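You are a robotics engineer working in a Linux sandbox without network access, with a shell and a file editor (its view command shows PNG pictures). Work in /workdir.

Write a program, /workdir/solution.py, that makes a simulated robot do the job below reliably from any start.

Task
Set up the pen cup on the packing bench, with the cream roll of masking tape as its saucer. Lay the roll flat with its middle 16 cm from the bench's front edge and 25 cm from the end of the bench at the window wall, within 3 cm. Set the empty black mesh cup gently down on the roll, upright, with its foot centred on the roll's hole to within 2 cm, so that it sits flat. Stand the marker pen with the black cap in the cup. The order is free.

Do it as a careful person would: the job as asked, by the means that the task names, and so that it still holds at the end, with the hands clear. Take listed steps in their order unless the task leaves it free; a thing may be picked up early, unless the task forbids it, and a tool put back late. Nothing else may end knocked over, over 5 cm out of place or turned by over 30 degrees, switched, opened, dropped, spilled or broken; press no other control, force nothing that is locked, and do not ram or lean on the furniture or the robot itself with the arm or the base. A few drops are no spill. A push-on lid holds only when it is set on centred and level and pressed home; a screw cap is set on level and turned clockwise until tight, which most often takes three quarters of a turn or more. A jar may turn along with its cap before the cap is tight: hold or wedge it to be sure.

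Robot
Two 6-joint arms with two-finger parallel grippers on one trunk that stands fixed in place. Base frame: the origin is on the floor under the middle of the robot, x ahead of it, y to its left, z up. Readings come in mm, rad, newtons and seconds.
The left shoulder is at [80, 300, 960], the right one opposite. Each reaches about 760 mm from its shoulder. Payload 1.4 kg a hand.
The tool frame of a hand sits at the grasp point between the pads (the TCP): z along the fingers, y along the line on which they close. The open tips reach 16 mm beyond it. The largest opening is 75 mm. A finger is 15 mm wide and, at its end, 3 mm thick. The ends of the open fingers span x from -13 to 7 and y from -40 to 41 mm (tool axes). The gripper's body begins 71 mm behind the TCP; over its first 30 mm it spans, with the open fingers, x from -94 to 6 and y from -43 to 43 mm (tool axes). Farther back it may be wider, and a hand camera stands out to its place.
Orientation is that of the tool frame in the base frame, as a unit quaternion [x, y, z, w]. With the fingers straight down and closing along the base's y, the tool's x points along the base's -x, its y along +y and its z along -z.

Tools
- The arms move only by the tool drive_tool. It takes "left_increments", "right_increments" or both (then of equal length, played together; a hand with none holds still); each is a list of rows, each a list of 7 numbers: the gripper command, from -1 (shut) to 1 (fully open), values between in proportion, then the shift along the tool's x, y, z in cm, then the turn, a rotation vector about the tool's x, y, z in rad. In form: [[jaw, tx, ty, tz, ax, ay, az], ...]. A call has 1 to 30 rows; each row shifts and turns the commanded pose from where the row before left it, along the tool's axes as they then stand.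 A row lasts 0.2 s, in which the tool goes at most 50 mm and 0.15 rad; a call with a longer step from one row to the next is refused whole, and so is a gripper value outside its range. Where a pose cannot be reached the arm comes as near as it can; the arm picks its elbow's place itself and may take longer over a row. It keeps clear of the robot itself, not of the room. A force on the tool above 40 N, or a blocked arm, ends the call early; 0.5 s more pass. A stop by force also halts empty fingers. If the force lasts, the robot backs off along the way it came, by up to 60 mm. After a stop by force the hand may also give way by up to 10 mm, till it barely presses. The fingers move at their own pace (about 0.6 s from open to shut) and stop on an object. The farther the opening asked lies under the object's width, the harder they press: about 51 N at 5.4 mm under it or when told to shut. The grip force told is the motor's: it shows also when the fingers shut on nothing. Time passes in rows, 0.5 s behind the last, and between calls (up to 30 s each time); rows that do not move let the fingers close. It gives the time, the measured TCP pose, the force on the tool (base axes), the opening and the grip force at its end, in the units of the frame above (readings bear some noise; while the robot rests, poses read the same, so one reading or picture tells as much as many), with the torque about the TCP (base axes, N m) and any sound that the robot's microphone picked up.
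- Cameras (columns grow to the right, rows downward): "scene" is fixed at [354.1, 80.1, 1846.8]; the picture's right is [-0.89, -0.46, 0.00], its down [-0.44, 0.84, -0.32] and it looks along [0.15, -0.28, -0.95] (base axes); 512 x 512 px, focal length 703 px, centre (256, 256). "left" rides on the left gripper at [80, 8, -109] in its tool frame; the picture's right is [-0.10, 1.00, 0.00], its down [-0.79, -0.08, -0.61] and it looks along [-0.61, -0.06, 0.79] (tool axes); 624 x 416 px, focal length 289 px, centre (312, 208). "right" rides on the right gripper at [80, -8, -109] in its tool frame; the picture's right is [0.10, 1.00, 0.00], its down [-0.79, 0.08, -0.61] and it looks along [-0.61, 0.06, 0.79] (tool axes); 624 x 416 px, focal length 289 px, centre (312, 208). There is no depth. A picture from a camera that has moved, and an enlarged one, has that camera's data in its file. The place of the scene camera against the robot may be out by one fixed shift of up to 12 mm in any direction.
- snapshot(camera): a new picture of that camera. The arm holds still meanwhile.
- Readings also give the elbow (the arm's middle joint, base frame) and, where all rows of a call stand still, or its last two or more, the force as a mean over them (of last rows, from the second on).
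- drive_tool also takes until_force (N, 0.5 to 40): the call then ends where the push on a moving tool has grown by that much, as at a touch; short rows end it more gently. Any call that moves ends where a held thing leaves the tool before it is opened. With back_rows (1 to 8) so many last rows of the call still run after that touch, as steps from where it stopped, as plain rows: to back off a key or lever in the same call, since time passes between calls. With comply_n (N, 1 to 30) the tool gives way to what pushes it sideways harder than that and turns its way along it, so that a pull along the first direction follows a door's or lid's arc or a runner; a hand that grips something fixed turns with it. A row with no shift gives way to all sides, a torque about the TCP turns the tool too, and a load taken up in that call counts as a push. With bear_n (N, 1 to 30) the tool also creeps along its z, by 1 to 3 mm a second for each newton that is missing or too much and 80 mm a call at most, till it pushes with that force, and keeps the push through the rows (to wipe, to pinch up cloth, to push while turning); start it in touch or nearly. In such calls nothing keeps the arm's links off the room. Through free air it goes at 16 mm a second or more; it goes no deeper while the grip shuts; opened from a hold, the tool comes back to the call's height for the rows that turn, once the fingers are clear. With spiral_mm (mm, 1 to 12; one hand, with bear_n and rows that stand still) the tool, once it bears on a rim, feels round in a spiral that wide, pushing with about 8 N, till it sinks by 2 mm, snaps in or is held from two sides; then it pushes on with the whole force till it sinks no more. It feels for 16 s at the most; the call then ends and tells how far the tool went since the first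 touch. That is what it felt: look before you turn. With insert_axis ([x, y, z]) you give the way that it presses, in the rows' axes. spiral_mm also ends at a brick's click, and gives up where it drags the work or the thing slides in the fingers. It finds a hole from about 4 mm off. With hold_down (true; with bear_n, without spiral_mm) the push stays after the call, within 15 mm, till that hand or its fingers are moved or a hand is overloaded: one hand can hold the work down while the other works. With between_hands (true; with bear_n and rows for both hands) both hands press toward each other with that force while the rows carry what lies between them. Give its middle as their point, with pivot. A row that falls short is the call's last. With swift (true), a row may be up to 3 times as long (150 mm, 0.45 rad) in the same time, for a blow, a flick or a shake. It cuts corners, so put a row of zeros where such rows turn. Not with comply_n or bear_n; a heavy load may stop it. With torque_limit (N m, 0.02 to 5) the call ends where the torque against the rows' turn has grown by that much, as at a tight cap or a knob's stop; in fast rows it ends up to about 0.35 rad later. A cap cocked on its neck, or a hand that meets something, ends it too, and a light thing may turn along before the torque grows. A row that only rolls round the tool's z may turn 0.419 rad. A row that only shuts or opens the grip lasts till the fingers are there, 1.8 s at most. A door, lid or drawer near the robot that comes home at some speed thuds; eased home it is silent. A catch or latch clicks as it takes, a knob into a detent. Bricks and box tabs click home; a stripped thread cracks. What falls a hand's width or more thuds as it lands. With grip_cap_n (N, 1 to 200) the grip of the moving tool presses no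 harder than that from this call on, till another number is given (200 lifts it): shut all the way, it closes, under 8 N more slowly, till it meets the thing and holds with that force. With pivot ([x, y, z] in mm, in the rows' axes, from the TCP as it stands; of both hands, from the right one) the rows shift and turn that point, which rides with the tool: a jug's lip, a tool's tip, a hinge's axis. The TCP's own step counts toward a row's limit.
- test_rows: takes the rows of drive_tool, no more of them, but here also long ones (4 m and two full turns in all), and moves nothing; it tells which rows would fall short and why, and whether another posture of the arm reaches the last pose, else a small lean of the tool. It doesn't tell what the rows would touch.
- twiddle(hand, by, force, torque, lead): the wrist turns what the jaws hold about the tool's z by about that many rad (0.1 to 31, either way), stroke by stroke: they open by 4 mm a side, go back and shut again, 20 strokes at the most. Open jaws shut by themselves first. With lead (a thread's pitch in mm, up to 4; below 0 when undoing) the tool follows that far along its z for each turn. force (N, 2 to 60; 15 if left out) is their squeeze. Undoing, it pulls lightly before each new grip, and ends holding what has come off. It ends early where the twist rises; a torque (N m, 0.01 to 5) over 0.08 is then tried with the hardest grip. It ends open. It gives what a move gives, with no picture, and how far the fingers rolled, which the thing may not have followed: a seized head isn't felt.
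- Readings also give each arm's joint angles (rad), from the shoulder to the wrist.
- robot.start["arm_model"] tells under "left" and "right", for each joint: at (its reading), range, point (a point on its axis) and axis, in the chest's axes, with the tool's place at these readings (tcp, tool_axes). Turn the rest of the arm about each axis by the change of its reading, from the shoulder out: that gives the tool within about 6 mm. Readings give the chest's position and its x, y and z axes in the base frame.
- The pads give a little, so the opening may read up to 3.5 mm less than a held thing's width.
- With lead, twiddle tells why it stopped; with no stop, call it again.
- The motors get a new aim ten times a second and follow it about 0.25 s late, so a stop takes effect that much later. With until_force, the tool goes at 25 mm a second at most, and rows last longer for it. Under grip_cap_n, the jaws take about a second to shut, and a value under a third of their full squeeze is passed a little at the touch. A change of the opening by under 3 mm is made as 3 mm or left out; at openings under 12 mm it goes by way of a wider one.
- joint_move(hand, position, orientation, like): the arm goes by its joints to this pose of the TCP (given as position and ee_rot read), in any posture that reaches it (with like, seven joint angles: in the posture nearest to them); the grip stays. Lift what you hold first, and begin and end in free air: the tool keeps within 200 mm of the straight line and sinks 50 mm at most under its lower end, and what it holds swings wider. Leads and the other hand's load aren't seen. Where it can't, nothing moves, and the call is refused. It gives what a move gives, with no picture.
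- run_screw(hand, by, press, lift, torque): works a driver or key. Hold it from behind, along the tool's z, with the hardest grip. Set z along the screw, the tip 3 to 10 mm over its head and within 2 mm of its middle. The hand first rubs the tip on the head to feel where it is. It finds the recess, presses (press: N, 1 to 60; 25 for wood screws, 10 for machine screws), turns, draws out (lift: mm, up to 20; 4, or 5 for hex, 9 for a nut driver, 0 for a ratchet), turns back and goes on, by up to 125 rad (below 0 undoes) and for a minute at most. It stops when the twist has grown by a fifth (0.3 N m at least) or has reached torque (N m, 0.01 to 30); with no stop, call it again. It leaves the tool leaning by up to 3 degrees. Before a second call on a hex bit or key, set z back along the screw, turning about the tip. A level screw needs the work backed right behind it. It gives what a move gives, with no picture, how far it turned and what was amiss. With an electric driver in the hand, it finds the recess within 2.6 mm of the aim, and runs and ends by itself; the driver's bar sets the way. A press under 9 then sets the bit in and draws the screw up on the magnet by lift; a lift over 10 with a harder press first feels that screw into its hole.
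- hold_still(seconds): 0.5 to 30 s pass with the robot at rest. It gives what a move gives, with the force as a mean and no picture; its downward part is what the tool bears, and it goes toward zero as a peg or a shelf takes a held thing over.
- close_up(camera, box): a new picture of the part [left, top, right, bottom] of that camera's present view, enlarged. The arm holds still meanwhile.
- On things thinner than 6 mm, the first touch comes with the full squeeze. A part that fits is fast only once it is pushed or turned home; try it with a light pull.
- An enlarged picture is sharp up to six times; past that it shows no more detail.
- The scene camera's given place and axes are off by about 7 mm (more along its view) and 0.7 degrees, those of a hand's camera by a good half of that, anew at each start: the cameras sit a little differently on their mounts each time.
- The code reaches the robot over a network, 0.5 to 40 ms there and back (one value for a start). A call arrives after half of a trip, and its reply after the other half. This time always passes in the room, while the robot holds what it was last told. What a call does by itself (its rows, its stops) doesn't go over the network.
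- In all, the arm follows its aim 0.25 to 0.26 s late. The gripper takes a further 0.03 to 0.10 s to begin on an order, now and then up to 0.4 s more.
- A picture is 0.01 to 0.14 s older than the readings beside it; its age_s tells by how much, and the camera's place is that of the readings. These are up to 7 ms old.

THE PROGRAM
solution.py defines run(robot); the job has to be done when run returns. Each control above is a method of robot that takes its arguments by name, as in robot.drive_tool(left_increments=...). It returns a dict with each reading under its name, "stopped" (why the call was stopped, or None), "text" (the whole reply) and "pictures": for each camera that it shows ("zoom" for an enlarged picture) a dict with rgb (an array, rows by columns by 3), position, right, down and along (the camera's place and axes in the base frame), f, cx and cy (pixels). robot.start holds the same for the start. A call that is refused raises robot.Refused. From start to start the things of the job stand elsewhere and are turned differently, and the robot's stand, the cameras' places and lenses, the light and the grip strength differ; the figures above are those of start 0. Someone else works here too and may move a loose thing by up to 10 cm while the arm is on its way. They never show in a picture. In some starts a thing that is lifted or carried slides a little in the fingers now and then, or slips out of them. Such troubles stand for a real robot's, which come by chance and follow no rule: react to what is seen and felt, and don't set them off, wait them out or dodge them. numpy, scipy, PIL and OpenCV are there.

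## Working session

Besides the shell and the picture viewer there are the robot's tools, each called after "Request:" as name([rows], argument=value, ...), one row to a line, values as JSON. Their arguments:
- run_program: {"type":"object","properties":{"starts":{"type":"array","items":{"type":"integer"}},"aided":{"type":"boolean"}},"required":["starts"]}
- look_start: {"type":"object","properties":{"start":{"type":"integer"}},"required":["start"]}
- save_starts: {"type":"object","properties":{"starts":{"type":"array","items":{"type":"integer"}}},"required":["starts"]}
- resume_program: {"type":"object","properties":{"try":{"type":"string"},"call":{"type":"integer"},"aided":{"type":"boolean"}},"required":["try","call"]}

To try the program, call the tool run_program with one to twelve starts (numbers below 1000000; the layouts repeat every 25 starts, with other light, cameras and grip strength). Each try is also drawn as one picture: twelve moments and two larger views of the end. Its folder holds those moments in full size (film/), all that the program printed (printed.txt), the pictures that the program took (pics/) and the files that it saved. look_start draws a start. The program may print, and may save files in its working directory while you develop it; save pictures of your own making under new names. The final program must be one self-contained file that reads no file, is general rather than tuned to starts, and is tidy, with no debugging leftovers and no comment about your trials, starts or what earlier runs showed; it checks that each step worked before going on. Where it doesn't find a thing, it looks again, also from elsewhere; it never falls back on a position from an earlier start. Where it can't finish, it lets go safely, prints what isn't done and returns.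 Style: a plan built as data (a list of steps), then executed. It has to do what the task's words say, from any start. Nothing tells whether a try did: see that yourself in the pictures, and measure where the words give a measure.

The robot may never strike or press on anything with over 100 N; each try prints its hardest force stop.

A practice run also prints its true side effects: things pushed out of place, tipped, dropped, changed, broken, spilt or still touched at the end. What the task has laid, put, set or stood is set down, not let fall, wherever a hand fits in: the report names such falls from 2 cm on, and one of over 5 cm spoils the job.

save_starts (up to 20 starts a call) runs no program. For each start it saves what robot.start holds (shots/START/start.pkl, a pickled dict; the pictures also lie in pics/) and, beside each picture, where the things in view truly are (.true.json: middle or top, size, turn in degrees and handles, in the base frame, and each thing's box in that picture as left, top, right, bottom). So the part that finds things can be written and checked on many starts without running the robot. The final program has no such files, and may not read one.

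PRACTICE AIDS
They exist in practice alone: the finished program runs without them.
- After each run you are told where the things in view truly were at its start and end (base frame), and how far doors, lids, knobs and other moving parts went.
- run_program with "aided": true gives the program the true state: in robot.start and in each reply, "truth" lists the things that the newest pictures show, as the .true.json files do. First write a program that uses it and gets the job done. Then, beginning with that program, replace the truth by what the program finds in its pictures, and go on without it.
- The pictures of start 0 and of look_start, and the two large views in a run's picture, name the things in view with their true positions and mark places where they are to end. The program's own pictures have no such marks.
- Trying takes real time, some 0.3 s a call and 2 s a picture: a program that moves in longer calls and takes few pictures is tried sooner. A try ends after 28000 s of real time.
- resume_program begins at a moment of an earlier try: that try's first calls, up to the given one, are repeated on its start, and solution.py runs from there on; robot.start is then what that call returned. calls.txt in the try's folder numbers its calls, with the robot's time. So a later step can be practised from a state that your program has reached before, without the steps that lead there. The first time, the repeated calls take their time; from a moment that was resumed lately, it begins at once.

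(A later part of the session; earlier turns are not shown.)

```bash
cd /workdir; cat src/3_bench.py
```

```text
# ---------------------------------------------------------------- the bench and the room over it

CELL, CLUTTER_HEIGHT, WALL_GAP = 5.0, 75.0, 115.0


def find_corner(view):
    """The front corner of the bench at the window wall, and the directions (back, along) away from it."""
    wood = ((view.warm > -0.17) & (view.light > -0.7)).astype(np.uint8)
    wood = cv2.morphologyEx(wood, cv2.MORPH_OPEN, np.ones((5, 5), np.uint8))
    contours = cv2.findContours(wood, cv2.RETR_EXTERNAL, cv2.CHAIN_APPROX_NONE)[0]
    if not contours:
        return None
    pixels = max(contours, key=cv2.contourArea)[:, 0].astype(float)
    pixels = pixels[view.shows(pixels)]
    points = view.on_plane(pixels, BENCH_TOP)
    points = points[np.linalg.norm(points - view.eye, axis=1) < 1800]
    if len(points) < 100:
        return None
    best = None
    for yaw in np.radians(np.arange(-20, 20.1, 0.2)):
        ways = turn(yaw * UP)[:, :2].T
        depth = points @ ways.T
        edges = np.percentile(depth, 2, axis=0)
        on_edge = np.abs(depth - edges - 1) < 2.5
        if best is None or on_edge.sum() > best[0].sum():
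            best = on_edge, depth, ways
    on_edge, depth, ways = best
    corner = BENCH_TOP * UP
    for k, way in enumerate(ways):
        if on_edge[:, k].sum() < 25 or np.ptp(depth[on_edge[:, k], 1 - k]) < 70:
            return None
        edge = np.median(depth[on_edge[:, k], k]) - 0.5 / view.scale(points.mean(0))
        # From outside an edge, the wood ends at the lower side of the slab.
        outside = max(0.0, edge - view.eye @ way)
        corner = corner + way * (edge + outside * SLAB / (view.eye[2] - BENCH_TOP))
    return corner, ways


class Bench:
    """The bench's corner, the things of the job, and a map of whatever else stands about."""

    def __init__(self, corner, ways):
        self.corner, self.ways = corner, ways
        self.things = {}
        cells = np.stack(np.meshgrid(np.arange(130), np.arange(150), indexing="ij"), -1)
        self.cells = corner + (cells + 0.5) * CELL @ ways
        self.free = np.full(self.cells.shape[:2], 1000.0)
        self.bare = np.zeros(self.cells.shape[:2])

    def spot(self, back, along):
        return self.corner + np.array([back, along]) @ self.ways

    def local(self, points):
        return (points - self.corner) @ self.ways.T

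    def map_clutter(self, view):
        """Marks what is neither wood, nor flat white paper, nor a thing of the job."""
        seen = view.shows(view.project(self.cells))
        for thing in self.things.values():
            view.hide(thing.skin(), 4)
        pixels = view.project(self.cells)
        warm, light = view.warm[view.index(pixels)], view.light[view.index(pixels)]
        other = view.shows(pixels) & ((warm < -0.3) | (light < -0.6))
        paper = cv2.dilate((other & (light > 0.3)).astype(np.uint8), np.ones((3, 3), np.uint8)) > 0
        standing = cv2.morphologyEx((other & ~paper).astype(np.uint8), cv2.MORPH_OPEN, np.ones((3, 3), np.uint8))
        self.free = cv2.distanceTransform(1 - standing, cv2.DIST_L2, 5) * CELL
        bare = np.pad((seen & ~paper & (standing == 0)).astype(np.uint8), 1)
        self.bare = cv2.distanceTransform(bare, cv2.DIST_L2, 5)[1:-1, 1:-1] * CELL

    @staticmethod
    def gap(points, thing):
        """The level distance of points from a thing."""
        half = level(thing.axis) * thing.shape.length / 2
        offset = level(points - thing.middle)
        share = np.clip(offset @ half / max(half @ half, 1e-6), -1, 1)
        return np.linalg.norm(offset - share[..., None] * half, axis=-1) - thing.shape.radius

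    def lack(self, points, margin, without=(), floor=None):
        """How much higher each set of points would have to be to clear everything by the margin; floor is
        the margin over the bare bench where it is another."""
        local = self.local(points)
        need = np.where(local.min(-1) > -margin, BENCH_TOP + (margin if floor is None else floor), 0.0)
        cell = np.clip((local / CELL).astype(int), 0, np.array(self.free.shape) - 1)
        crowded = (self.free[cell[..., 0], cell[..., 1]] < margin) & (local.min(-1) > 0)
        need = np.where(crowded, BENCH_TOP + CLUTTER_HEIGHT + margin, need)
        for shape, thing in self.things.items():
            if shape not in without:
                need = np.where(self.gap(points, thing) < margin, np.maximum(need, thing.top + margin), need)
        need = np.where(local[..., 1] < -WALL_GAP, 2000.0, need)
        return (need - points[..., 2]).max(-1)

    def crowding(self, points, without=(), floor=None):
        """A cost for each set of points that grows as it comes close to something; infinite if it touches."""
        return sum(np.where(self.lack(points, margin, without, floor) > 0, cost, 0.0)
                   for margin, cost in ((3, np.inf), (8, 25), (14, 10), (22, 4)))

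    def free_spots(self, shape, room):
        """Places with this much bare bench round them, away from the other things and from the roll's place."""
        spots = self.cells[::4, ::4][self.bare[::4, ::4] > room]
        clear = np.linalg.norm(spots - self.spot(FROM_FRONT, FROM_END), axis=1) > ROLL.radius + room
        for other, thing in self.things.items():
            if other is not shape:
                clear &= self.gap(spots, thing) > room
        return spots[clear]

    def route(self, hand, start, end, margin, without=()):
        """A path between two poses that keeps the hand and its load clear, low where it can, and in reach."""
        points = np.concatenate([*hand.hull(), *([hand.load.skin()] if hand.load else [])])
        share = np.linspace(0, 1, 25)
        out = hand.outward((start.at + end.at) / 2)
        aside = np.cross(UP, out)
        bends = [a * out + b * aside + c * UP for a in (0, -60, -120, 60) for b in (0, -80, 80) for c in (0, -30)]
        best = np.inf, None
        for bend in bends:
            for timing in (1.0, 0.5, 2.0):
                path = Pose(line(start, end, share).at + np.outer(np.sin(np.pi * share), bend),
                            line(start, end, share ** timing).axes)
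                lack = np.maximum(self.lack(path.carry(points), margin, without), 0)
                run = np.r_[0, np.cumsum(np.linalg.norm(np.diff(level(path.at), axis=0), axis=1) + 2)]
                lift = (lack - 1.2 * np.abs(run[:, None] - run)).max(1)
                path = path.moved(np.outer(lift, UP))
                slack = hand.slack(path).min()
                cost = run[-1] + 4 * lift.max() + 60 * lift[[0, -1]].any() + 5 * max(0, 8 - slack) + 20 * (timing != 1)
                if slack > 2 and cost < best[0]:
                    best = cost, path
        if best[1] is None:
            raise Trouble(f"there is no clear way for the {hand.name} hand")
        path = best[1]
        return Pose(np.array([*path.at, end.at]), np.array([*path.axes, end.axes]))


# ---------------------------------------------------------------- ways to take a thing and to put it down

@dataclass
class Grasp:
    """A way to hold a thing, from which the tool's pose follows for any place of the thing."""
    tilt: float     # of the fingers from the thing's axis (roll, cup) or from straight down (pen)
    turn: float     # about the thing's axis
    side: int       # which wall, or towards which end of the pen the camera stands
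    offset: float = 0.0  # of the grip on the pen from its middle

    def pose(self, thing):
        return self.on_pen(thing) if thing.shape is PEN else self.on_wall(thing)

    def on_wall(self, thing):
        """One finger inside and one outside, with the part that dips in centred on the wall's tangent."""
        wall, depth = (46.5, 19.0) if thing.shape is ROLL else (37.5, 21.0 - 4 * self.tilt)
        ahead = turn(self.turn * thing.axis) @ swing_onto(UP, thing.axis)[:, 0]
        across = np.cross(thing.axis, ahead)
        sin, cos = np.sin(self.tilt), np.cos(self.tilt)
        fingers = sin * ahead - cos * thing.axis
        back = -depth * sin / cos
        front = 12 * cos + (depth - 12 * sin) * np.tan(np.radians(42) - self.tilt)
        corner = thing.along(thing.shape.length / 2 - depth) + self.side * wall * across - (back + front) / 2 * ahead
        axes = np.c_[np.cross(across, fingers), across, fingers]
        return Pose(corner - axes @ FINGER_TIP[0], axes)

    def on_pen(self, thing):
        """Across the barrel, with the finger tips just over the bench."""
        way = self.side * thing.axis
        across = unit(np.cross(-UP, way))
        frame = turn(self.turn * way) @ np.c_[way, across, np.cross(way, across)]
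        depth = PEN.radius - 1.5 - PEN_OPENING / 2 * abs(np.sin(self.turn)) * 0.8
        lowest = 16 * np.cos(self.tilt) + 6 * abs(np.sin(self.tilt))
        at = thing.middle - (self.offset + 9 * np.sin(self.tilt)) * way + (depth - lowest) * frame[:, 2]
        return Pose(at, frame @ turn([0, self.tilt, 0]))


PEN_OPENING, PEN_GRIP = 36.0, 44.0
OPENING = {ROLL: 50.0, CUP: 40.0, PEN: PEN_OPENING}
WIDTH = {ROLL: (13.0, 26.0), CUP: (1.2, 14.0), PEN: (11.0, 22.0)}
HOVER = 36.0


def grasps(shape, to_stand):
    """All ways to hold a thing, each with a cost. A pen that is to stand is held at an end, cap away if it can be."""
    if shape is PEN:
        return [(Grasp(np.radians(tilt), np.radians(roll), side, PEN_GRIP if to_stand else 0.0),
                 1.6 * abs(roll) + 0.3 * abs(tilt - 8) + to_stand * (1.2 * max(0, -tilt) + 35 * (side < 0)))
                for tilt in range(-14 if to_stand else -30, 31, 4) for roll in range(-16, 17, 4) for side in (1, -1)]
    best, steepest = (30, 46) if shape is ROLL else (38, 72)
    return [(Grasp(np.radians(tilt), np.radians(heading), side), 0.8 * abs(tilt - best) + (side < 0))
            for tilt in range(14, steepest + 1, 2) for heading in range(0, 360, 10) for side in (1, -1)]


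def strain(hand, pose, lift):
    """A cost for each pose that the arm has to reach, also lifted: infinite if it can't, high if it hardly can."""
    slack = np.minimum(hand.slack(pose), hand.slack(pose.moved(lift * UP)) + 3)
    askew = 1 - np.sum(pose.heading * hand.outward(pose.at), -1)
    return np.where(slack < 6, np.inf, 1.5 * np.maximum(0, 16 - slack) + 4 * askew)


@dataclass
class Placing:
    """How a held thing is to end: its point anchor at the spot and its direction up vertical (both given in
    the tool's frame), after coming down from so much higher."""
    anchor: np.ndarray
    up: np.ndarray
    spot: np.ndarray
    lift: float

    def best(self, bench, hand, shape, near=None):
        """The cheapest pose of the tool for it, and its cost."""
        axes = turn(np.outer(np.radians(np.arange(0, 360, 5)), UP)) @ swing_onto(self.up, UP)
        if near is not None:
            axes = (swing_onto(near.axes @ self.up, UP) @ near.axes)[None]
        poses = Pose(self.spot - axes @ self.anchor, axes)
        cost = strain(hand, poses, self.lift)
        if near is None and np.isfinite(cost).any():
            cost = cost + bench.crowding(poses.carry(hand.hull(OPENING[shape])[1]), {shape, CUP} if shape is PEN else {shape})
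        return poses[cost.argmin()], cost.min()


def flat_on(spot):
    """Makes the placing that stands a held roll or cup, or lays a held pen, on a spot."""
    def placing(load, was_up):
        if load.shape is PEN:
            up = unit(was_up - (was_up @ load.axis) * load.axis)
            return Placing(load.middle - PEN.radius * up, up, spot, HOVER)
        return Placing(load.along(-load.shape.length / 2), load.axis, spot, HOVER + 8)
    return placing


def into(cup):
    """Makes the placing that stands a held pen in the cup, leaning away enough to keep the camera off the bench."""
    def placing(load, _):
        down = np.sign(load.axis @ load.middle) * load.axis
        lean = np.radians(3) + max(0.0, -np.arcsin(down[2]))
        up = turn([0, lean, 0]) @ -down
        anchor = load.middle + (PEN.length - CUP.length) / 2 * down
        return Placing(anchor, up, cup.foot + (2 + CUP.length / 2 * np.cos(lean)) * UP, CUP.length + 22)
    return placing
```

```bash
cd /workdir; cat src/4_job.py; cat dev/hook.py
```

```text
# ---------------------------------------------------------------- the job

RESTS = {  # how each thing may have come to rest: range of its tilt, range of its height over the bench, samples
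    ROLL: (((0, 0), (0, 0), 50000), ((4, 25), (0, 0), 250000)),
    CUP: (((0, 0), (0, 25), 50000), ((4, 35), (0, 8), 300000), ((90, 90), (0, 0), 300000)),
    PEN: (((90, 90), (0, 0), 900000), ((70, 110), (0, 25), 1500000)),
}


def tilted(heading, tilt):
    """The tool's axes with the fingers raised by tilt from straight down towards a level heading."""
    across = np.cross(UP, heading)
    fingers = np.sin(tilt) * heading - np.cos(tilt) * UP
    return np.c_[np.cross(across, fingers), across, fingers]


class Job:
    def __init__(self, robot):
        self.robot = robot
        self.right, self.left = Hand(robot, "right"), Hand(robot, "left")
        self.hands = self.right, self.left
        self.bench = None
        self.scene_shift = np.zeros(3)
        self.wood = None
        self.pen_stands = False

    @property
    def things(self):
        return self.bench.things

    # -- looking

    def scene(self, box=None):
        """The scene camera's view, or a part of it enlarged, with the arms masked."""
        if box is None:
            picture = self.robot.snapshot(camera="scene")["pictures"]["scene"]
        else:
            picture = self.robot.close_up(camera="scene", box=box)["pictures"]["zoom"]
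        view = View(picture, self.wood)
        view.eye = view.eye + self.scene_shift
        self.wood = self.wood or view.wood
        for hand in self.hands:
            hand.hide_from(view)
        return view

    def close_up(self, view, point, size=85.0):
        half = max(43, int(size * view.scale(point)))
        x, y = np.clip(view.project(point), half, [view.width - half, view.height - half]).astype(int).tolist()
        return self.scene([x - half, y - half, x + half, y + half])

    def mask_cup(self, view, shape):
        if shape is ROLL and CUP in self.things:
            view.hide(self.things[CUP].skin(), 2)

    def seek(self, view, shape, centre, reach, confirm):
        """Looks for a thing resting anywhere near a centre, in its likeliest ways of resting first."""
        for tilts, lift, count in RESTS[shape]:
            places = strewn(shape, centre, reach, tilts, max(20000, int(count * (reach / 330) ** 2)), lift)
            found = confirm(view.search(shape, *places, shift=(10, 10, 6), swing=0.03 if tilts[1] == 0 else 0.1))
            if found.sure and abs(found.middle[2] - half_height(shape, found.axis) - BENCH_TOP) < 45:
                return found
        return None

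    def seek_in_scene(self, view, shape):
        def confirm(rough):
            if rough.quality < 0.6 * shape.sure:
                return rough
            close = self.close_up(view, rough.middle)
            self.mask_cup(close, shape)
            return close.search_near(rough, (1.5, 1.5, 5), 0.02, 2000)

        self.mask_cup(view, shape)
        return self.seek(view, shape, self.bench.spot(250, 270), 330, confirm)

    def seek_by_hand(self, shape):
        """Looks for a thing with the hands' cameras, from several places."""
        for hand, back, along in ((self.right, 130, 110), (self.right, 300, 130), (self.right, 200, 300),
                                  (self.left, 110, 420), (self.left, 260, 330)):
            spot = self.bench.spot(back, along)
            out = hand.outward(spot)
            try:
                self.travel(hand, Pose(spot - 130 * out + 175 * UP, tilted(out, np.radians(32))), 40)
            except Trouble:
                continue
            view = hand.look()
            self.mask_cup(view, shape)
            found = self.seek(view, shape, spot, 150, lambda rough: view.search_near(rough, 3.0))
            self.park(hand)
            if found:
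                return found
        return None

    def find_bench(self):
        found = find_corner(self.scene())
        for hand in self.hands:
            found = found or find_corner(hand.look())
        if found is None:
            raise Trouble("the bench's edges are not to be seen")
        self.bench = Bench(*found)
        view = self.scene()
        roll = self.seek_in_scene(view, ROLL)
        if roll and roll.tilt < 0.1:
            # The roll's known size tells how high the camera is over the bench.
            self.scene_shift = (BENCH_TOP + ROLL.length / 2 - roll.middle[2]) * UP
            self.bench = Bench(*(find_corner(self.scene()) or found))

    def find_pen_in_cup(self, view):
        cup, count = self.things[CUP], 60000
        ends = [cup.along(height) + level(unit(level(RANDOM.normal(size=(count, 3)))) * 30
                                          * RANDOM.uniform(size=(count, 1)) ** 0.4) for height in (-45, 49)]
        rising = unit(ends[1] - ends[0])
        axes = rising * RANDOM.choice([-1, 1], (count, 1))
        pen = self.close_up(view, cup.middle, 100).search(PEN, ends[0] + rising * PEN.length / 2, axes, 3.0, 0.05)
        return pen if pen.quality > 0.4 else None

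    def survey(self):
        """Takes the hands out of the way and finds everything anew."""
        for hand in self.hands:
            self.park(hand)
        if self.bench is None:
            self.find_bench()
        known, self.bench.things = self.things, {}
        self.pen_stands = False
        try:
            for shape in (CUP, ROLL, PEN):
                view = self.scene()
                found = self.seek_in_scene(view, shape)
                if found is None and shape is PEN:
                    found = self.find_pen_in_cup(view)
                    self.pen_stands = found is not None
                found = found or self.seek_by_hand(shape)
                if found is None:
                    raise Trouble(f"the {shape.name} is not to be found")
                self.things[shape] = self.settled(found)
        finally:
            self.bench.things = {**known, **self.things}
        self.bench.map_clutter(view)

    @staticmethod
    def settled(thing):
        """A thing that is all but level is level; one that is all but on the bench is on it."""
        axis, middle = thing.axis, thing.middle.copy()
        if thing.tilt < np.radians(3.5):
            axis = UP
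        elif abs(axis[2]) < 0.12:
            axis = unit(level(axis))
        rest = BENCH_TOP + half_height(thing.shape, axis)
        for height in (rest, rest + ROLL.length):
            if abs(middle[2] - height) < 11:
                middle[2] = height
        return Thing(thing.shape, middle, axis, thing.quality, thing.share)

    def recheck(self, shapes):
        """Checks in the scene camera, as far as the arms let it see, that things are where they were, and
        follows those that were moved. Tells which of them it saw."""
        view, saw = self.scene(), set()
        for hand in self.hands:
            if hand.load:
                view.hide(hand.held.skin(), 5)
        for shape in sorted(shapes, key=lambda s: s is not CUP):
            if shape is ROLL and not any(hand.load and hand.load.shape is CUP for hand in self.hands):
                self.mask_cup(view, shape)
            known = self.things[shape]
            fit = view.refine(known, (5, 5, 0.5), (0.01, 0.01, 0.1))
            if not fit.sure:
                moved = self.seek(view, shape, known.middle, 120, lambda rough: rough)
                if moved is None or moved.quality < shape.sure + 0.1 or moved.share < 0.5:
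                    if fit.share > 0.7:
                        raise Trouble(f"the {shape.name} is no longer where it was")
                    continue
                fit = view.refine(self.settled(moved), (5, 5, 0.5), (0.01, 0.01, 0.1))
            saw.add(shape)
            if norm(fit.middle - known.middle) > 4 or angle_between(fit.axis, known.axis) > 0.1:
                print(f"the {shape.name} has been moved by {norm(fit.middle - known.middle):.0f} mm")
                self.things[shape] = self.settled(fit)
        return saw

    def sight(self, hand, shape, spread):
        """Finds a resting thing in a hand's camera."""
        view, known = hand.look(), self.things[shape]
        self.mask_cup(view, shape)
        seen = view.search_near(known, (spread, spread, min(spread, 7.0)), 0.04 if spread > 5 else 0.02)
        if not seen.sure:
            places = strewn(shape, known.middle, 120, np.degrees([known.tilt] * 2), 600000 if shape is PEN else 60000,
                            (-8, 8))
            seen = view.search_near(view.search(shape, *places), 3.0)
        if not seen.sure:
            raise Trouble(f"the {hand.name} hand doesn't see the {shape.name}")
        return seen

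    def home_in(self, hand, shape, spread, trust):
        """Ties the hand's frame to a thing if it is seen within trust of its known place. If not, the thing
        has been moved: it is followed, and False is told."""
        seen, known = self.sight(hand, shape, spread), self.things[shape]
        if norm(seen.middle - known.middle) < trust and angle_between(seen.axis, known.axis) < 0.17:
            hand.match(seen, known)
            return True
        print(f"the {shape.name} has been moved by {norm(seen.middle - known.middle):.0f} mm")
        self.things[shape] = self.settled(seen)
        return False

    def check_load(self, hand):
        """Makes sure that the thing is still in the fingers, and measures how it sits there now."""
        shape = hand.load.shape
        if hand.opening < WIDTH[shape][0]:
            raise Trouble(f"the {shape.name} has slipped out of the fingers")
        view = hand.look()
        seen = view.search_near(hand.held, 2.5, 0.03, 6000)
        if seen.quality < 0.8 * shape.sure:
            seen = view.search_near(hand.held, 8.0, 0.15, 60000)
        if seen.quality >= 0.8 * shape.sure:
            hand.hold(seen)
        return view

    # -- moving about

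    def travel(self, hand, end, margin, pace=32.0):
        without = {hand.load.shape} if hand.load else ()
        hand.follow(self.bench.route(hand, hand.pose, end, margin, without), pace)

    def raised(self, hand, pose, margin):
        """The pose, lifted as far as is needed to keep the hand and its load clear of everything."""
        points = np.concatenate([*hand.hull(), *([hand.load.skin()] if hand.load else [])])
        without = {hand.load.shape} if hand.load else ()
        return pose.moved(max(0.0, self.bench.lack(pose.carry(points), margin, without)) * UP)

    def park(self, hand):
        if hand.parked:
            return
        axes = tilted(np.array([1.0, 0, 0]), 0.5)
        rest = Pose(hand.base + [250, -10 * hand.side, 45] - hand.bias, axes @ hand.twist)
        if self.bench is None:
            risen = hand.pose.moved(max(0.0, BENCH_TOP + 125 - hand.pose.at[2]) * UP)
            hand.follow(Pose(np.array([risen.at, rest.at]), np.array([risen.axes, rest.axes])))
        else:
            self.travel(hand, rest, 22)
        if norm(hand.read.at - hand.aim.at) > 9:
            hand.aim = hand.read
        hand.parked = True

    # -- taking and putting

    def choose(self, shape, placing_for, hands, to_stand):
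        """The cheapest hand and grasp with which the thing can be both taken and put."""
        thing = self.things[shape]
        ways = grasps(shape, to_stand)
        each = [grasp.pose(thing) for grasp, _ in ways]
        poses = Pose(np.array([pose.at for pose in each]), np.array([pose.axes for pose in each]))
        best = np.inf, None, None
        for hand in hands:
            costs = np.array([cost for _, cost in ways]) + strain(hand, poses, HOVER + 6)
            able = np.flatnonzero(np.isfinite(costs))
            tips, rest = hand.hull(OPENING[shape])
            costs[able] += self.bench.crowding(poses[able].carry(rest), {shape}, 8.0)
            costs[able] += self.bench.crowding(poses[able].carry(tips), {shape}, -5.0)
            for k in np.argsort(costs):
                if costs[k] >= best[0]:
                    break
                back = poses.axes[k].T
                load = Thing(shape, back @ (thing.middle - poses.at[k]), back @ thing.axis)
                cost = costs[k] + placing_for(load, back @ UP).best(self.bench, hand, shape)[1]
                if cost < best[0]:
                    best = cost, hand, ways[k][0]
        return best[1:]

    def stand_off(self, hand, thing, pose):
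        """A pose short of a grasp from which the camera shows the whole thing."""
        if thing.shape is PEN:
            return pose.moved(70 * UP - 20 * hand.outward(pose.at) - 25 * pose.heading)
        tilt = min(angle_between(pose.axes[:, 2], -UP), np.radians(48))
        back, up = (55, 65) if thing.shape is ROLL else (95, 42)
        return Pose(pose.at - back * pose.heading + up * UP, tilted(pose.heading, tilt))

    def approach(self, shape, placing_for, to_stand):
        """Brings a hand over a thing, by sight. Tells the hand and the pose for the grasp."""
        hands = self.hands if shape is PEN else (self.right,)
        for _ in range(4):
            hand, grasp = self.choose(shape, placing_for, hands, to_stand)
            if hand is None:
                hand, grasp = self.choose(shape, placing_for, self.hands, to_stand)
            if hand is None:
                raise Trouble(f"no hand can take the {shape.name} where it is")
            other = self.left if hand is self.right else self.right
            self.park(other)
            if not hand.matched and other.matched:
                hand.bias = other.bias.copy()
            hand.set_jaw(OPENING[shape])
            thing, margin = self.things[shape], 22 if hand.matched else 35
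            self.travel(hand, self.raised(hand, self.stand_off(hand, thing, grasp.pose(thing)), margin), margin)
            saw = self.recheck(self.things)
            if self.things[shape] is not thing:
                continue
            if not self.home_in(hand, shape, 8.0 if hand.matched else 18.0, 20 if hand.matched and shape not in saw else 65):
                continue
            grasp = self.choose(shape, placing_for, (hand,), to_stand)[1]
            if grasp is None:
                continue
            pose = grasp.pose(thing)
            over = pose.moved(HOVER * (UP if shape is PEN else thing.axis))
            self.travel(hand, over, 12, 16.0)
            hand.reach(over, 4.0)
            if self.home_in(hand, shape, 4.0, 14):
                return hand, pose, over
        raise Trouble(f"the {shape.name} doesn't stay put")

    def take(self, shape, placing_for, to_stand=False):
        hand, pose, over = self.approach(shape, placing_for, to_stand)
        thing = self.things[shape]
        hand.reach(Pose((pose.at + 3 * over.at) / 4, pose.axes), 2.0)
        if shape is PEN or thing.tilt < 0.1:
            short = hand.sink(pose, 0.0)
        else:
            hand.reach(pose)
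            short = None
        if (short or 0) > 6:
            raise Trouble(f"the fingers met something over the {shape.name}")
        if not self.home_in(hand, shape, 2.5, 9):
            raise Trouble(f"the {shape.name} is not between the fingers")
        miss = pose.at - hand.pose.at
        if norm(level(miss)) > 2.5:
            hand.reach(Pose(hand.pose.at + level(miss), pose.axes), 2.0, tries=3)
        if short is None and miss[2] < -1.5:
            hand.sink(pose, 0.0)
        hand.set_jaw(0.0)
        low, high = WIDTH[shape]
        if not low < hand.opening < high:
            raise Trouble(f"the fingers missed the {shape.name}")
        hand.hold(thing)
        was_up = hand.pose.axes.T @ UP
        hand.reach(hand.pose.moved(22 * UP), 5.0, 6.0)
        self.check_load(hand)
        return hand, was_up

    def carry(self, hand, placing, margin=16.0):
        """Brings the load low over its place."""
        pose, cost = placing.best(self.bench, hand, hand.load.shape)
        if not np.isfinite(cost):
            raise Trouble(f"the {hand.load.shape.name} can't be put down as it is held")
        over = self.raised(hand, pose.moved(20 * UP), margin + 4)
        self.travel(hand, over, margin, 16.0)
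        hand.reach(over, 4.0)

    def lower(self, hand, placing):
        """Lowers the load until its place bears it."""
        shape = hand.load.shape
        pose, _ = placing.best(self.bench, hand, shape, near=hand.pose)
        hand.reach(Pose(level(pose.at) + max(hand.pose.at[2], pose.at[2] + 16) * UP, pose.axes), 2.0)
        short = hand.sink(pose, 12.0)
        if (short or 0) > 12:
            raise Trouble(f"the {shape.name} met something on its way down")

    def release(self, hand):
        """Opens the fingers and draws them off what they held."""
        thing = hand.held
        self.things[thing.shape], hand.load = thing, None
        if thing.shape is PEN and abs(thing.axis[2]) > 0.7:
            hand.set_jaw(60.0)
            hand.reach(hand.pose.moved(8 * UP - 75 * hand.pose.heading), 8.0)
        else:
            hand.set_jaw(hand.opening + 20)
            hand.reach(hand.pose.moved(HOVER * UP), 6.0, 6.0)

    def shift(self, shape, spot_of):
        """Takes a thing and puts it down flat at the spot that spot_of tells."""
        hand, was_up = self.take(shape, lambda load, up: flat_on(spot_of())(load, up))
        others = set(self.things) - {shape}
        self.recheck(others)
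        for _ in range(3):
            spot = spot_of()
            self.carry(hand, flat_on(spot)(hand.load, was_up))
            self.check_load(hand)
            self.recheck(others)
            if norm(spot_of() - spot) < 15:
                self.lower(hand, flat_on(spot_of())(hand.load, was_up))
                self.release(hand)
                return
        raise Trouble(f"the place for the {shape.name} doesn't stay put")

    def make_safe(self):
        """After trouble: puts down what a hand still holds, and draws the fingers clear."""
        for hand in self.hands:
            if hand.parked:
                continue
            try:
                if hand.load and hand.opening >= WIDTH[hand.load.shape][0]:
                    drop = hand.held.skin()[:, 2].min() - BENCH_TOP
                    hand.sink(hand.pose.moved(-drop * UP), 12.0)
                    self.release(hand)
                else:
                    if hand.load:
                        self.things[hand.load.shape], hand.load = hand.held, None
                    hand.set_jaw(max(hand.opening, 30.0))
                    hand.reach(hand.pose.moved(HOVER * UP), 8.0, 6.0)
            except Trouble as trouble:
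                hand.load = None
                print(trouble)

    # -- the steps

    def roll_spot(self):
        spot = self.bench.spot(FROM_FRONT, FROM_END)
        for shape in self.in_the_way():
            raise Trouble(f"the {shape.name} is in the roll's way")
        return spot

    def in_the_way(self):
        spot = self.bench.spot(FROM_FRONT, FROM_END)
        return [shape for shape in (PEN, CUP) if self.bench.gap(spot, self.things[shape]) < ROLL.radius + 4]

    def set_aside(self, shape):
        thing = self.things[shape]
        spots = self.bench.free_spots(shape, 75.0 if shape is PEN else 55.0)
        if not len(spots):
            raise Trouble(f"there is no room to put the {shape.name} aside")
        reach = np.linalg.norm(level(spots - self.right.base), axis=1)
        spot = spots[np.argmin(np.linalg.norm(spots - thing.middle, axis=1) + 3 * np.maximum(0, reach - 470))]
        self.shift(shape, lambda: spot)

    def roll_lies(self):
        roll = self.things[ROLL]
        return roll.tilt < 0.07 and norm(level(roll.middle - self.bench.spot(FROM_FRONT, FROM_END))) < 18

    def lay_roll(self):
        roll = self.things[ROLL]
        covering = [shape for shape in (PEN, CUP) if self.bench.gap(roll.middle, self.things[shape]) < ROLL.radius - 8]
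        blocking = [shape for shape in covering + self.in_the_way() if shape is CUP or not self.pen_stands]
        if blocking:
            self.set_aside(blocking[0])
        else:
            self.shift(ROLL, self.roll_spot)

    def cup_sits(self):
        cup = self.things[CUP]
        return cup.tilt < 0.07 and norm(cup.foot - self.things[ROLL].along(ROLL.length / 2)) < 10

    def set_cup(self):
        if not self.pen_stands and self.bench.gap(self.things[ROLL].middle, self.things[PEN]) < CUP.radius + 4:
            self.set_aside(PEN)
        else:
            self.shift(CUP, lambda: self.things[ROLL].along(ROLL.length / 2))

    def stand_pen(self):
        if self.choose(PEN, into(self.things[CUP]), self.hands, True)[0] is None:
            self.set_aside(PEN)
            return
        hand, _ = self.take(PEN, into(self.things[CUP]), to_stand=True)
        self.recheck({CUP})
        placing = into(self.things[CUP])(hand.load, None)
        pose, cost = placing.best(self.bench, hand, PEN)
        if not np.isfinite(cost):
            raise Trouble("the pen can't be stood up as it is held")
        before = self.raised(hand, pose.moved(8 * UP - 100 * pose.heading), 18)
        self.travel(hand, before, 18, 14.0)
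        self.check_load(hand)
        if not self.home_in(hand, CUP, 8.0, 28):
            raise Trouble("the cup is no longer on the roll")
        placing = into(self.things[CUP])(hand.load, None)
        pose, _ = placing.best(self.bench, hand, PEN, near=hand.pose)
        over = pose.moved((CUP.length + 18) * UP)
        hand.reach(Pose(level(hand.pose.at) + over.at[2] * UP, pose.axes), 5.0, 16.0)
        self.check_load(hand)
        pose, _ = into(self.things[CUP])(hand.load, None).best(self.bench, hand, PEN, near=hand.pose)
        hand.reach(pose.moved((CUP.length + 18) * UP), 3.0, 14.0)
        self.lower(hand, into(self.things[CUP])(hand.load, None))
        self.release(hand)


@dataclass
class Step:
    name: str
    done: Callable[[], bool]
    do: Callable[[], None]
    tries: int = 7


def run(robot):
    job = Job(robot)
    plan = [
        Step("lay the roll at its place", job.roll_lies, job.lay_roll),
        Step("set the cup on the roll", job.cup_sits, job.set_cup),
        Step("stand the pen in the cup", lambda: job.pen_stands, job.stand_pen),
    ]
    left, blind = plan, 0
    while blind < 3:
        try:
            job.survey()
            left, blind = [step for step in plan if not step.done()], 0
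            if not left or left[0].tries == 0:
                break
            left[0].tries -= 1
            print(left[0].name)
            left[0].do()
        except (Trouble, robot.Refused) as trouble:
            print(trouble)
            blind += 1
            job.make_safe()
    for step in left:
        print("not done:", step.name)
    if not left:
        print("all done")


# ======== development hook ========
import pickle as _pk, time as _tm, traceback as _tb
np.set_printoptions(precision=1,suppress=True,linewidth=220)
_T={}; _LOOKS=[]; _S={'t':0,'n':0,'npic':0,'job':None}
_NAME={'roll':'masking tape','cup':'pen pot','pen':'marker pen'}
def _tr():
    return ' '.join(f"{k}{[int(x) for x in _T[n]['centre']]}t{_T[n]['tilt']}" for k,n in _NAME.items() if n in _T)
class _Proxy:
    def __init__(s,r): s._r=r; s.start=r.start; s.Refused=r.Refused; s._up(r.start)
    def _up(s,rep):
        for t in rep.get('truth',[]) or []: _T[t['name']]=t
        _S['t']=rep.get('t',_S['t'])
    def __getattr__(s,n):
        f=getattr(s._r,n)
        def g(**k):
            rep=f(**k); s._up(rep); _S['n']+=1
            if rep.get('stopped') or 'sound' in rep.get('text','').lower() or 'short' in rep.get('text',''): print('   !! call',_S['n'],rep.get('stopped'),[l for l in rep['text'].split('\n') if not l.startswith(('left_','right_','chest','t:')) and 'allow a turn' not in l])
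            return rep
        return g
_vi=View.__init__
def _vinit(s,picture,wood=None):
    _vi(s,picture,wood); s._png=cv2.imencode('.png',picture['rgb'])[1]; s._pic={k:v for k,v in picture.items() if k!='rgb'}; s._id=_S['npic']; _S['npic']+=1; s._fits=[]; _S['view']=s
    _LOOKS.append(dict(png=s._png,pic=s._pic,wood=wood,fits=s._fits,truth={k:dict(_T[n]) for k,n in _NAME.items() if n in _T},call=_S['n'],tag=_S.get('tag')))
View.__init__=_vinit
def _rec(v,fit,guess=None):
    v._fits.append(dict(eye=v.eye,axes=v.axes,hidden=cv2.imencode('.png',v.hidden)[1],shape=fit.shape.name,middle=fit.middle,axis=fit.axis,q=fit.quality,share=fit.share,guess=None if guess is None else (guess.middle,guess.axis),tag=_S.get('tag')))
_se=View.search
def _search(s,shape,*a,**k):
    _S['in']=True; f=_se(s,shape,*a,**k); _S['in']=False; _rec(s,f,_S.pop('guess',None))
    print(f"      v{s._id} search {shape.name} {f.middle} {f.axis.round(2).tolist()} q{f.quality:.2f} s{f.share:.2f}"); return f
View.search=_search
_sn=View.search_near
def _near(s,g,*a,**k): _S['guess']=g; return _sn(s,g,*a,**k)
View.search_near=_near
_rf=View.refine
def _refine(s,g,*a,**k):
    f=_rf(s,g,*a,**k)
    if not _S.get('in'): _rec(s,f,g); print(f"      v{s._id} refine {f.shape.name} d{f.middle-g.middle} q{f.quality:.2f} s{f.share:.2f}")
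    return f
View.refine=_refine
def _wrap(cls,name,after):
    f=getattr(cls,name)
    def g(s,*a,**k):
        old=_S.get('tag')
        if cls is Job: _S['tag']=name
        try: r=f(s,*a,**k)
        finally: _S['tag']=old
        m=after(s,r,*a,**k)
        if m: print(f"   [{_S['n']} t{_S['t']:.0f}] {name}: {m}")
        return r
    setattr(cls,name,g)
_deg=lambda R:np.degrees(rotvec_of(R))
def _sv(s,r):
    m=f"corner {s.bench.corner[:2]} {np.degrees(np.arctan2(s.bench.ways[0][1],s.bench.ways[0][0])):.1f} dz {s.scene_shift[2]:.1f} "+' '.join(f"{t.shape.name} {s.bench.local(t.middle)} z{t.middle[2]:.0f} t{np.degrees(t.tilt):.0f}" for t in s.things.values())+f" stands {s.pen_stands} TRUE {_tr()}"
    return m
_wrap(Job,'survey',_sv)
_wrap(Hand,'match',lambda s,r,seen,known:f"{s.name} {seen.shape.name} d{seen.middle-known.middle} {np.degrees(angle_between(seen.axis,known.axis)):.1f}deg bias {s.bias} twist {_deg(s.twist)} mounts {len(s.mounts)}")
_wrap(Hand,'sink',lambda s,r,pose,b:f"short {r if r is None else round(r,1)} miss {s.pose.at-pose.at} lag {s.read.at-s.aim.at}")
_wrap(Hand,'reach',lambda s,r,pose,*a,**k:f"miss {s.pose.at-pose.at} {_deg(s.pose.axes@pose.axes.T)} lag {s.read.at-s.aim.at}" if norm(s.pose.at-pose.at)>(a[0] if a else 2) else None)
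_wrap(Hand,'set_jaw',lambda s,r,o:f"{o:.0f} -> {s.opening}" if o==0 else None)
_wrap(Job,'choose',lambda s,r,*a:None if r[0] is None else f"{r[0].name} tilt {np.degrees(r[1].tilt):.0f} turn {np.degrees(r[1].turn):.0f} side {r[1].side}")
_wrap(Job,'check_load',lambda s,r,h,*a:f"{h.load.middle} {h.load.axis.round(3).tolist()} tilt {np.degrees(h.held.tilt):.1f} z{h.held.middle[2]:.0f} open {h.opening} TRUE {_tr()}")
for _n in ('recheck','sight','release','make_safe'): _wrap(Job,_n,lambda *a:None)
_run=run
def run(robot):
    t0=_tm.process_time()
    try: _run(_Proxy(robot))
    except Exception: _tb.print_exc(); print(_tb.format_exc()); print('CRASH')
    print('cpu',round(_tm.process_time()-t0,1),'calls',_S['n'],'pics',_S['npic'])
    _pk.dump(_LOOKS,open('looks.pkl','wb'))
```

Request:
run_program(starts=[0], aided=true)

```text
start 0: the program ran to its end; ended at 231 s after 231 calls; force stops 0; side effects: none; picture: runs/006_start0/film.png
truly, at the start (base frame, mm): masking tape middle [522.0, -182.0, 862.0], turned -156.0 degrees; pen pot middle [665.0, -205.0, 899.0], turned 38.0 degrees; marker pen middle [406.0, -24.0, 859.0], turned -87.0 degrees; pick-up card middle [530.0, 130.0, 850.0], turned -86.0 degrees; rubber stamp middle [690.0, 150.0, 889.0], turned -82.0 degrees; top drawer middle [611.0, 30.0, 641.0], slid to 0.0 (shut 0.0, open 328.0); parcel scale middle [805.0, 400.0, 1060.0], turned -90.0 degrees
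truly, at the end (base frame, mm): masking tape middle [505.0, 19.0, 862.0], turned -134.0 degrees; pen pot middle [504.0, -157.0, 899.0], turned 54.0 degrees; marker pen middle [406.0, -24.0, 859.0], turned -87.0 degrees; pick-up card middle [529.0, 137.0, 850.0], turned -90.0 degrees; rubber stamp middle [690.0, 150.0, 889.0], turned -82.0 degrees
truly, parts that move: top drawer slides from 0 (shut) to 328 (open) mm: 0 at the start, 0 to 0 on the way, 0 at the end; parcel scale tare button slides from 0 (shut) to 2 (open) mm: -0 at the start, -0 to -0 on the way, -0 at the end; ink pad lid turns from 0 (shut) to 170 (open) degrees: 170 at the start, 170 to 170 on the way, 170 at the end; second drawer slides from 0 (shut) to 328 (open) mm: 0 at the start, 0 to 0 on the way, 0 at the end
ed by 13 mm
      v97 refine pen d[0. 0. 0.] q0.00 s0.00
      v97 search pen [377.8  56.2 858.4] [0.01, -1.0, 0.0] q0.44 s0.57
      v97 search pen [377.4  55.8 871.9] [0.0, -0.98, 0.18] q0.44 s0.55
   [211 t211] choose: right tilt 30 turn 40 side 1
      v98 refine cup d[ 0.1 -0.   0. ] q0.92 s1.00
      v98 refine roll d[-0.1  0.2 -0. ] q0.68 s0.67
      v98 refine pen d[0. 0. 0.] q0.00 s0.00
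      v98 search pen [378.   56.2 858.8] [0.01, -1.0, 0.0] q0.46 s0.57
      v98 search pen [377.4  55.7 869. ] [0.0, -1.0, 0.05] q0.44 s0.55
      v99 search roll [495.3   8.4 888.6] [0.01, 0.0, 1.0] q0.71 s0.94
the roll has been moved by 14 mm
   [215 t215] choose: right tilt 30 turn 40 side 1
      v100 refine cup d[ 0.1 -0.   0. ] q0.91 s1.00
      v100 refine roll d[-0.3 -0.7 -0. ] q0.39 s0.52
      v100 search roll [501.8   6.3 860.2] [0.0, -0.02, 1.0] q0.52 s0.55
      v100 search roll [500.8   6.9 868.1] [-0.23, -0.1, 0.97] q0.77 s0.53
      v100 refine roll d[-1.5  0.3 -0. ] q0.72 s0.53
the roll has been moved by 12 mm
      v100 refine pen d[0. 0. 0.] q0.00 s0.00
      v100 search pen [377.8  50.2 858.7] [0.0, -1.0, -0.0] q0.46 s0.58
      v100 search pen [377.   55.  886.4] [0.01, -1.0, 0.08] q0.48 s0.50
   [218 t218] choose: right tilt 30 turn 40 side 1
      v101 refine cup d[ 0.1 -0.   0. ] q0.92 s1.00
      v101 refine roll d[-0.2  0.3 -0. ] q0.70 s0.68
      v101 refine pen d[0. 0. 0.] q0.00 s0.00
      v101 search pen [377.8  56.2 858.7] [0.01, -1.0, 0.0] q0.47 s0.55
      v101 search pen [376.8  59.  886.9] [0.02, -0.96, -0.29] q0.44 s0.54
      v102 search roll [496.4   6.4 888.9] [0.01, 0.0, 1.0] q0.75 s0.93
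the roll has been moved by 13 mm
the roll doesn't stay put
      v103 search cup [ 498.3 -163.   918.7] [-0.01, 0.02, 1.0] q0.98 s1.00
      v104 search cup [ 499.7 -165.4  910.1] [-0.0, 0.0, 1.0] q0.81 s1.00
      v105 search roll [501.9   6.3 860.8] [0.06, -0.03, 1.0] q0.66 s1.00
      v106 search roll [501.1   7.1 862. ] [-0.01, 0.0, 1.0] q0.92 s1.00
      v107 search pen [403.5 -36.7 857.1] [0.05, -1.0, 0.01] q0.97 s1.00
      v108 search pen [403.8 -37.2 853.1] [0.06, -1.0, 0.04] q0.85 s1.00
   [231 t229] survey: corner [ 389.8 -310.8] 0.2 dz 0.1 cup [110.4 145. ] z910 t0 roll [112.4 317.5] z862 t0 pen [ 15.  273.5] z859 t90 stands False TRUE roll[505, 19, 862]t0 cup[504, -157, 899]t0 pen[406, -24, 859]t0
not done: lay the roll at its place
not done: set the cup on the roll
not done: stand the pen in the cup
cpu 44.7 calls 231 pics 109
```

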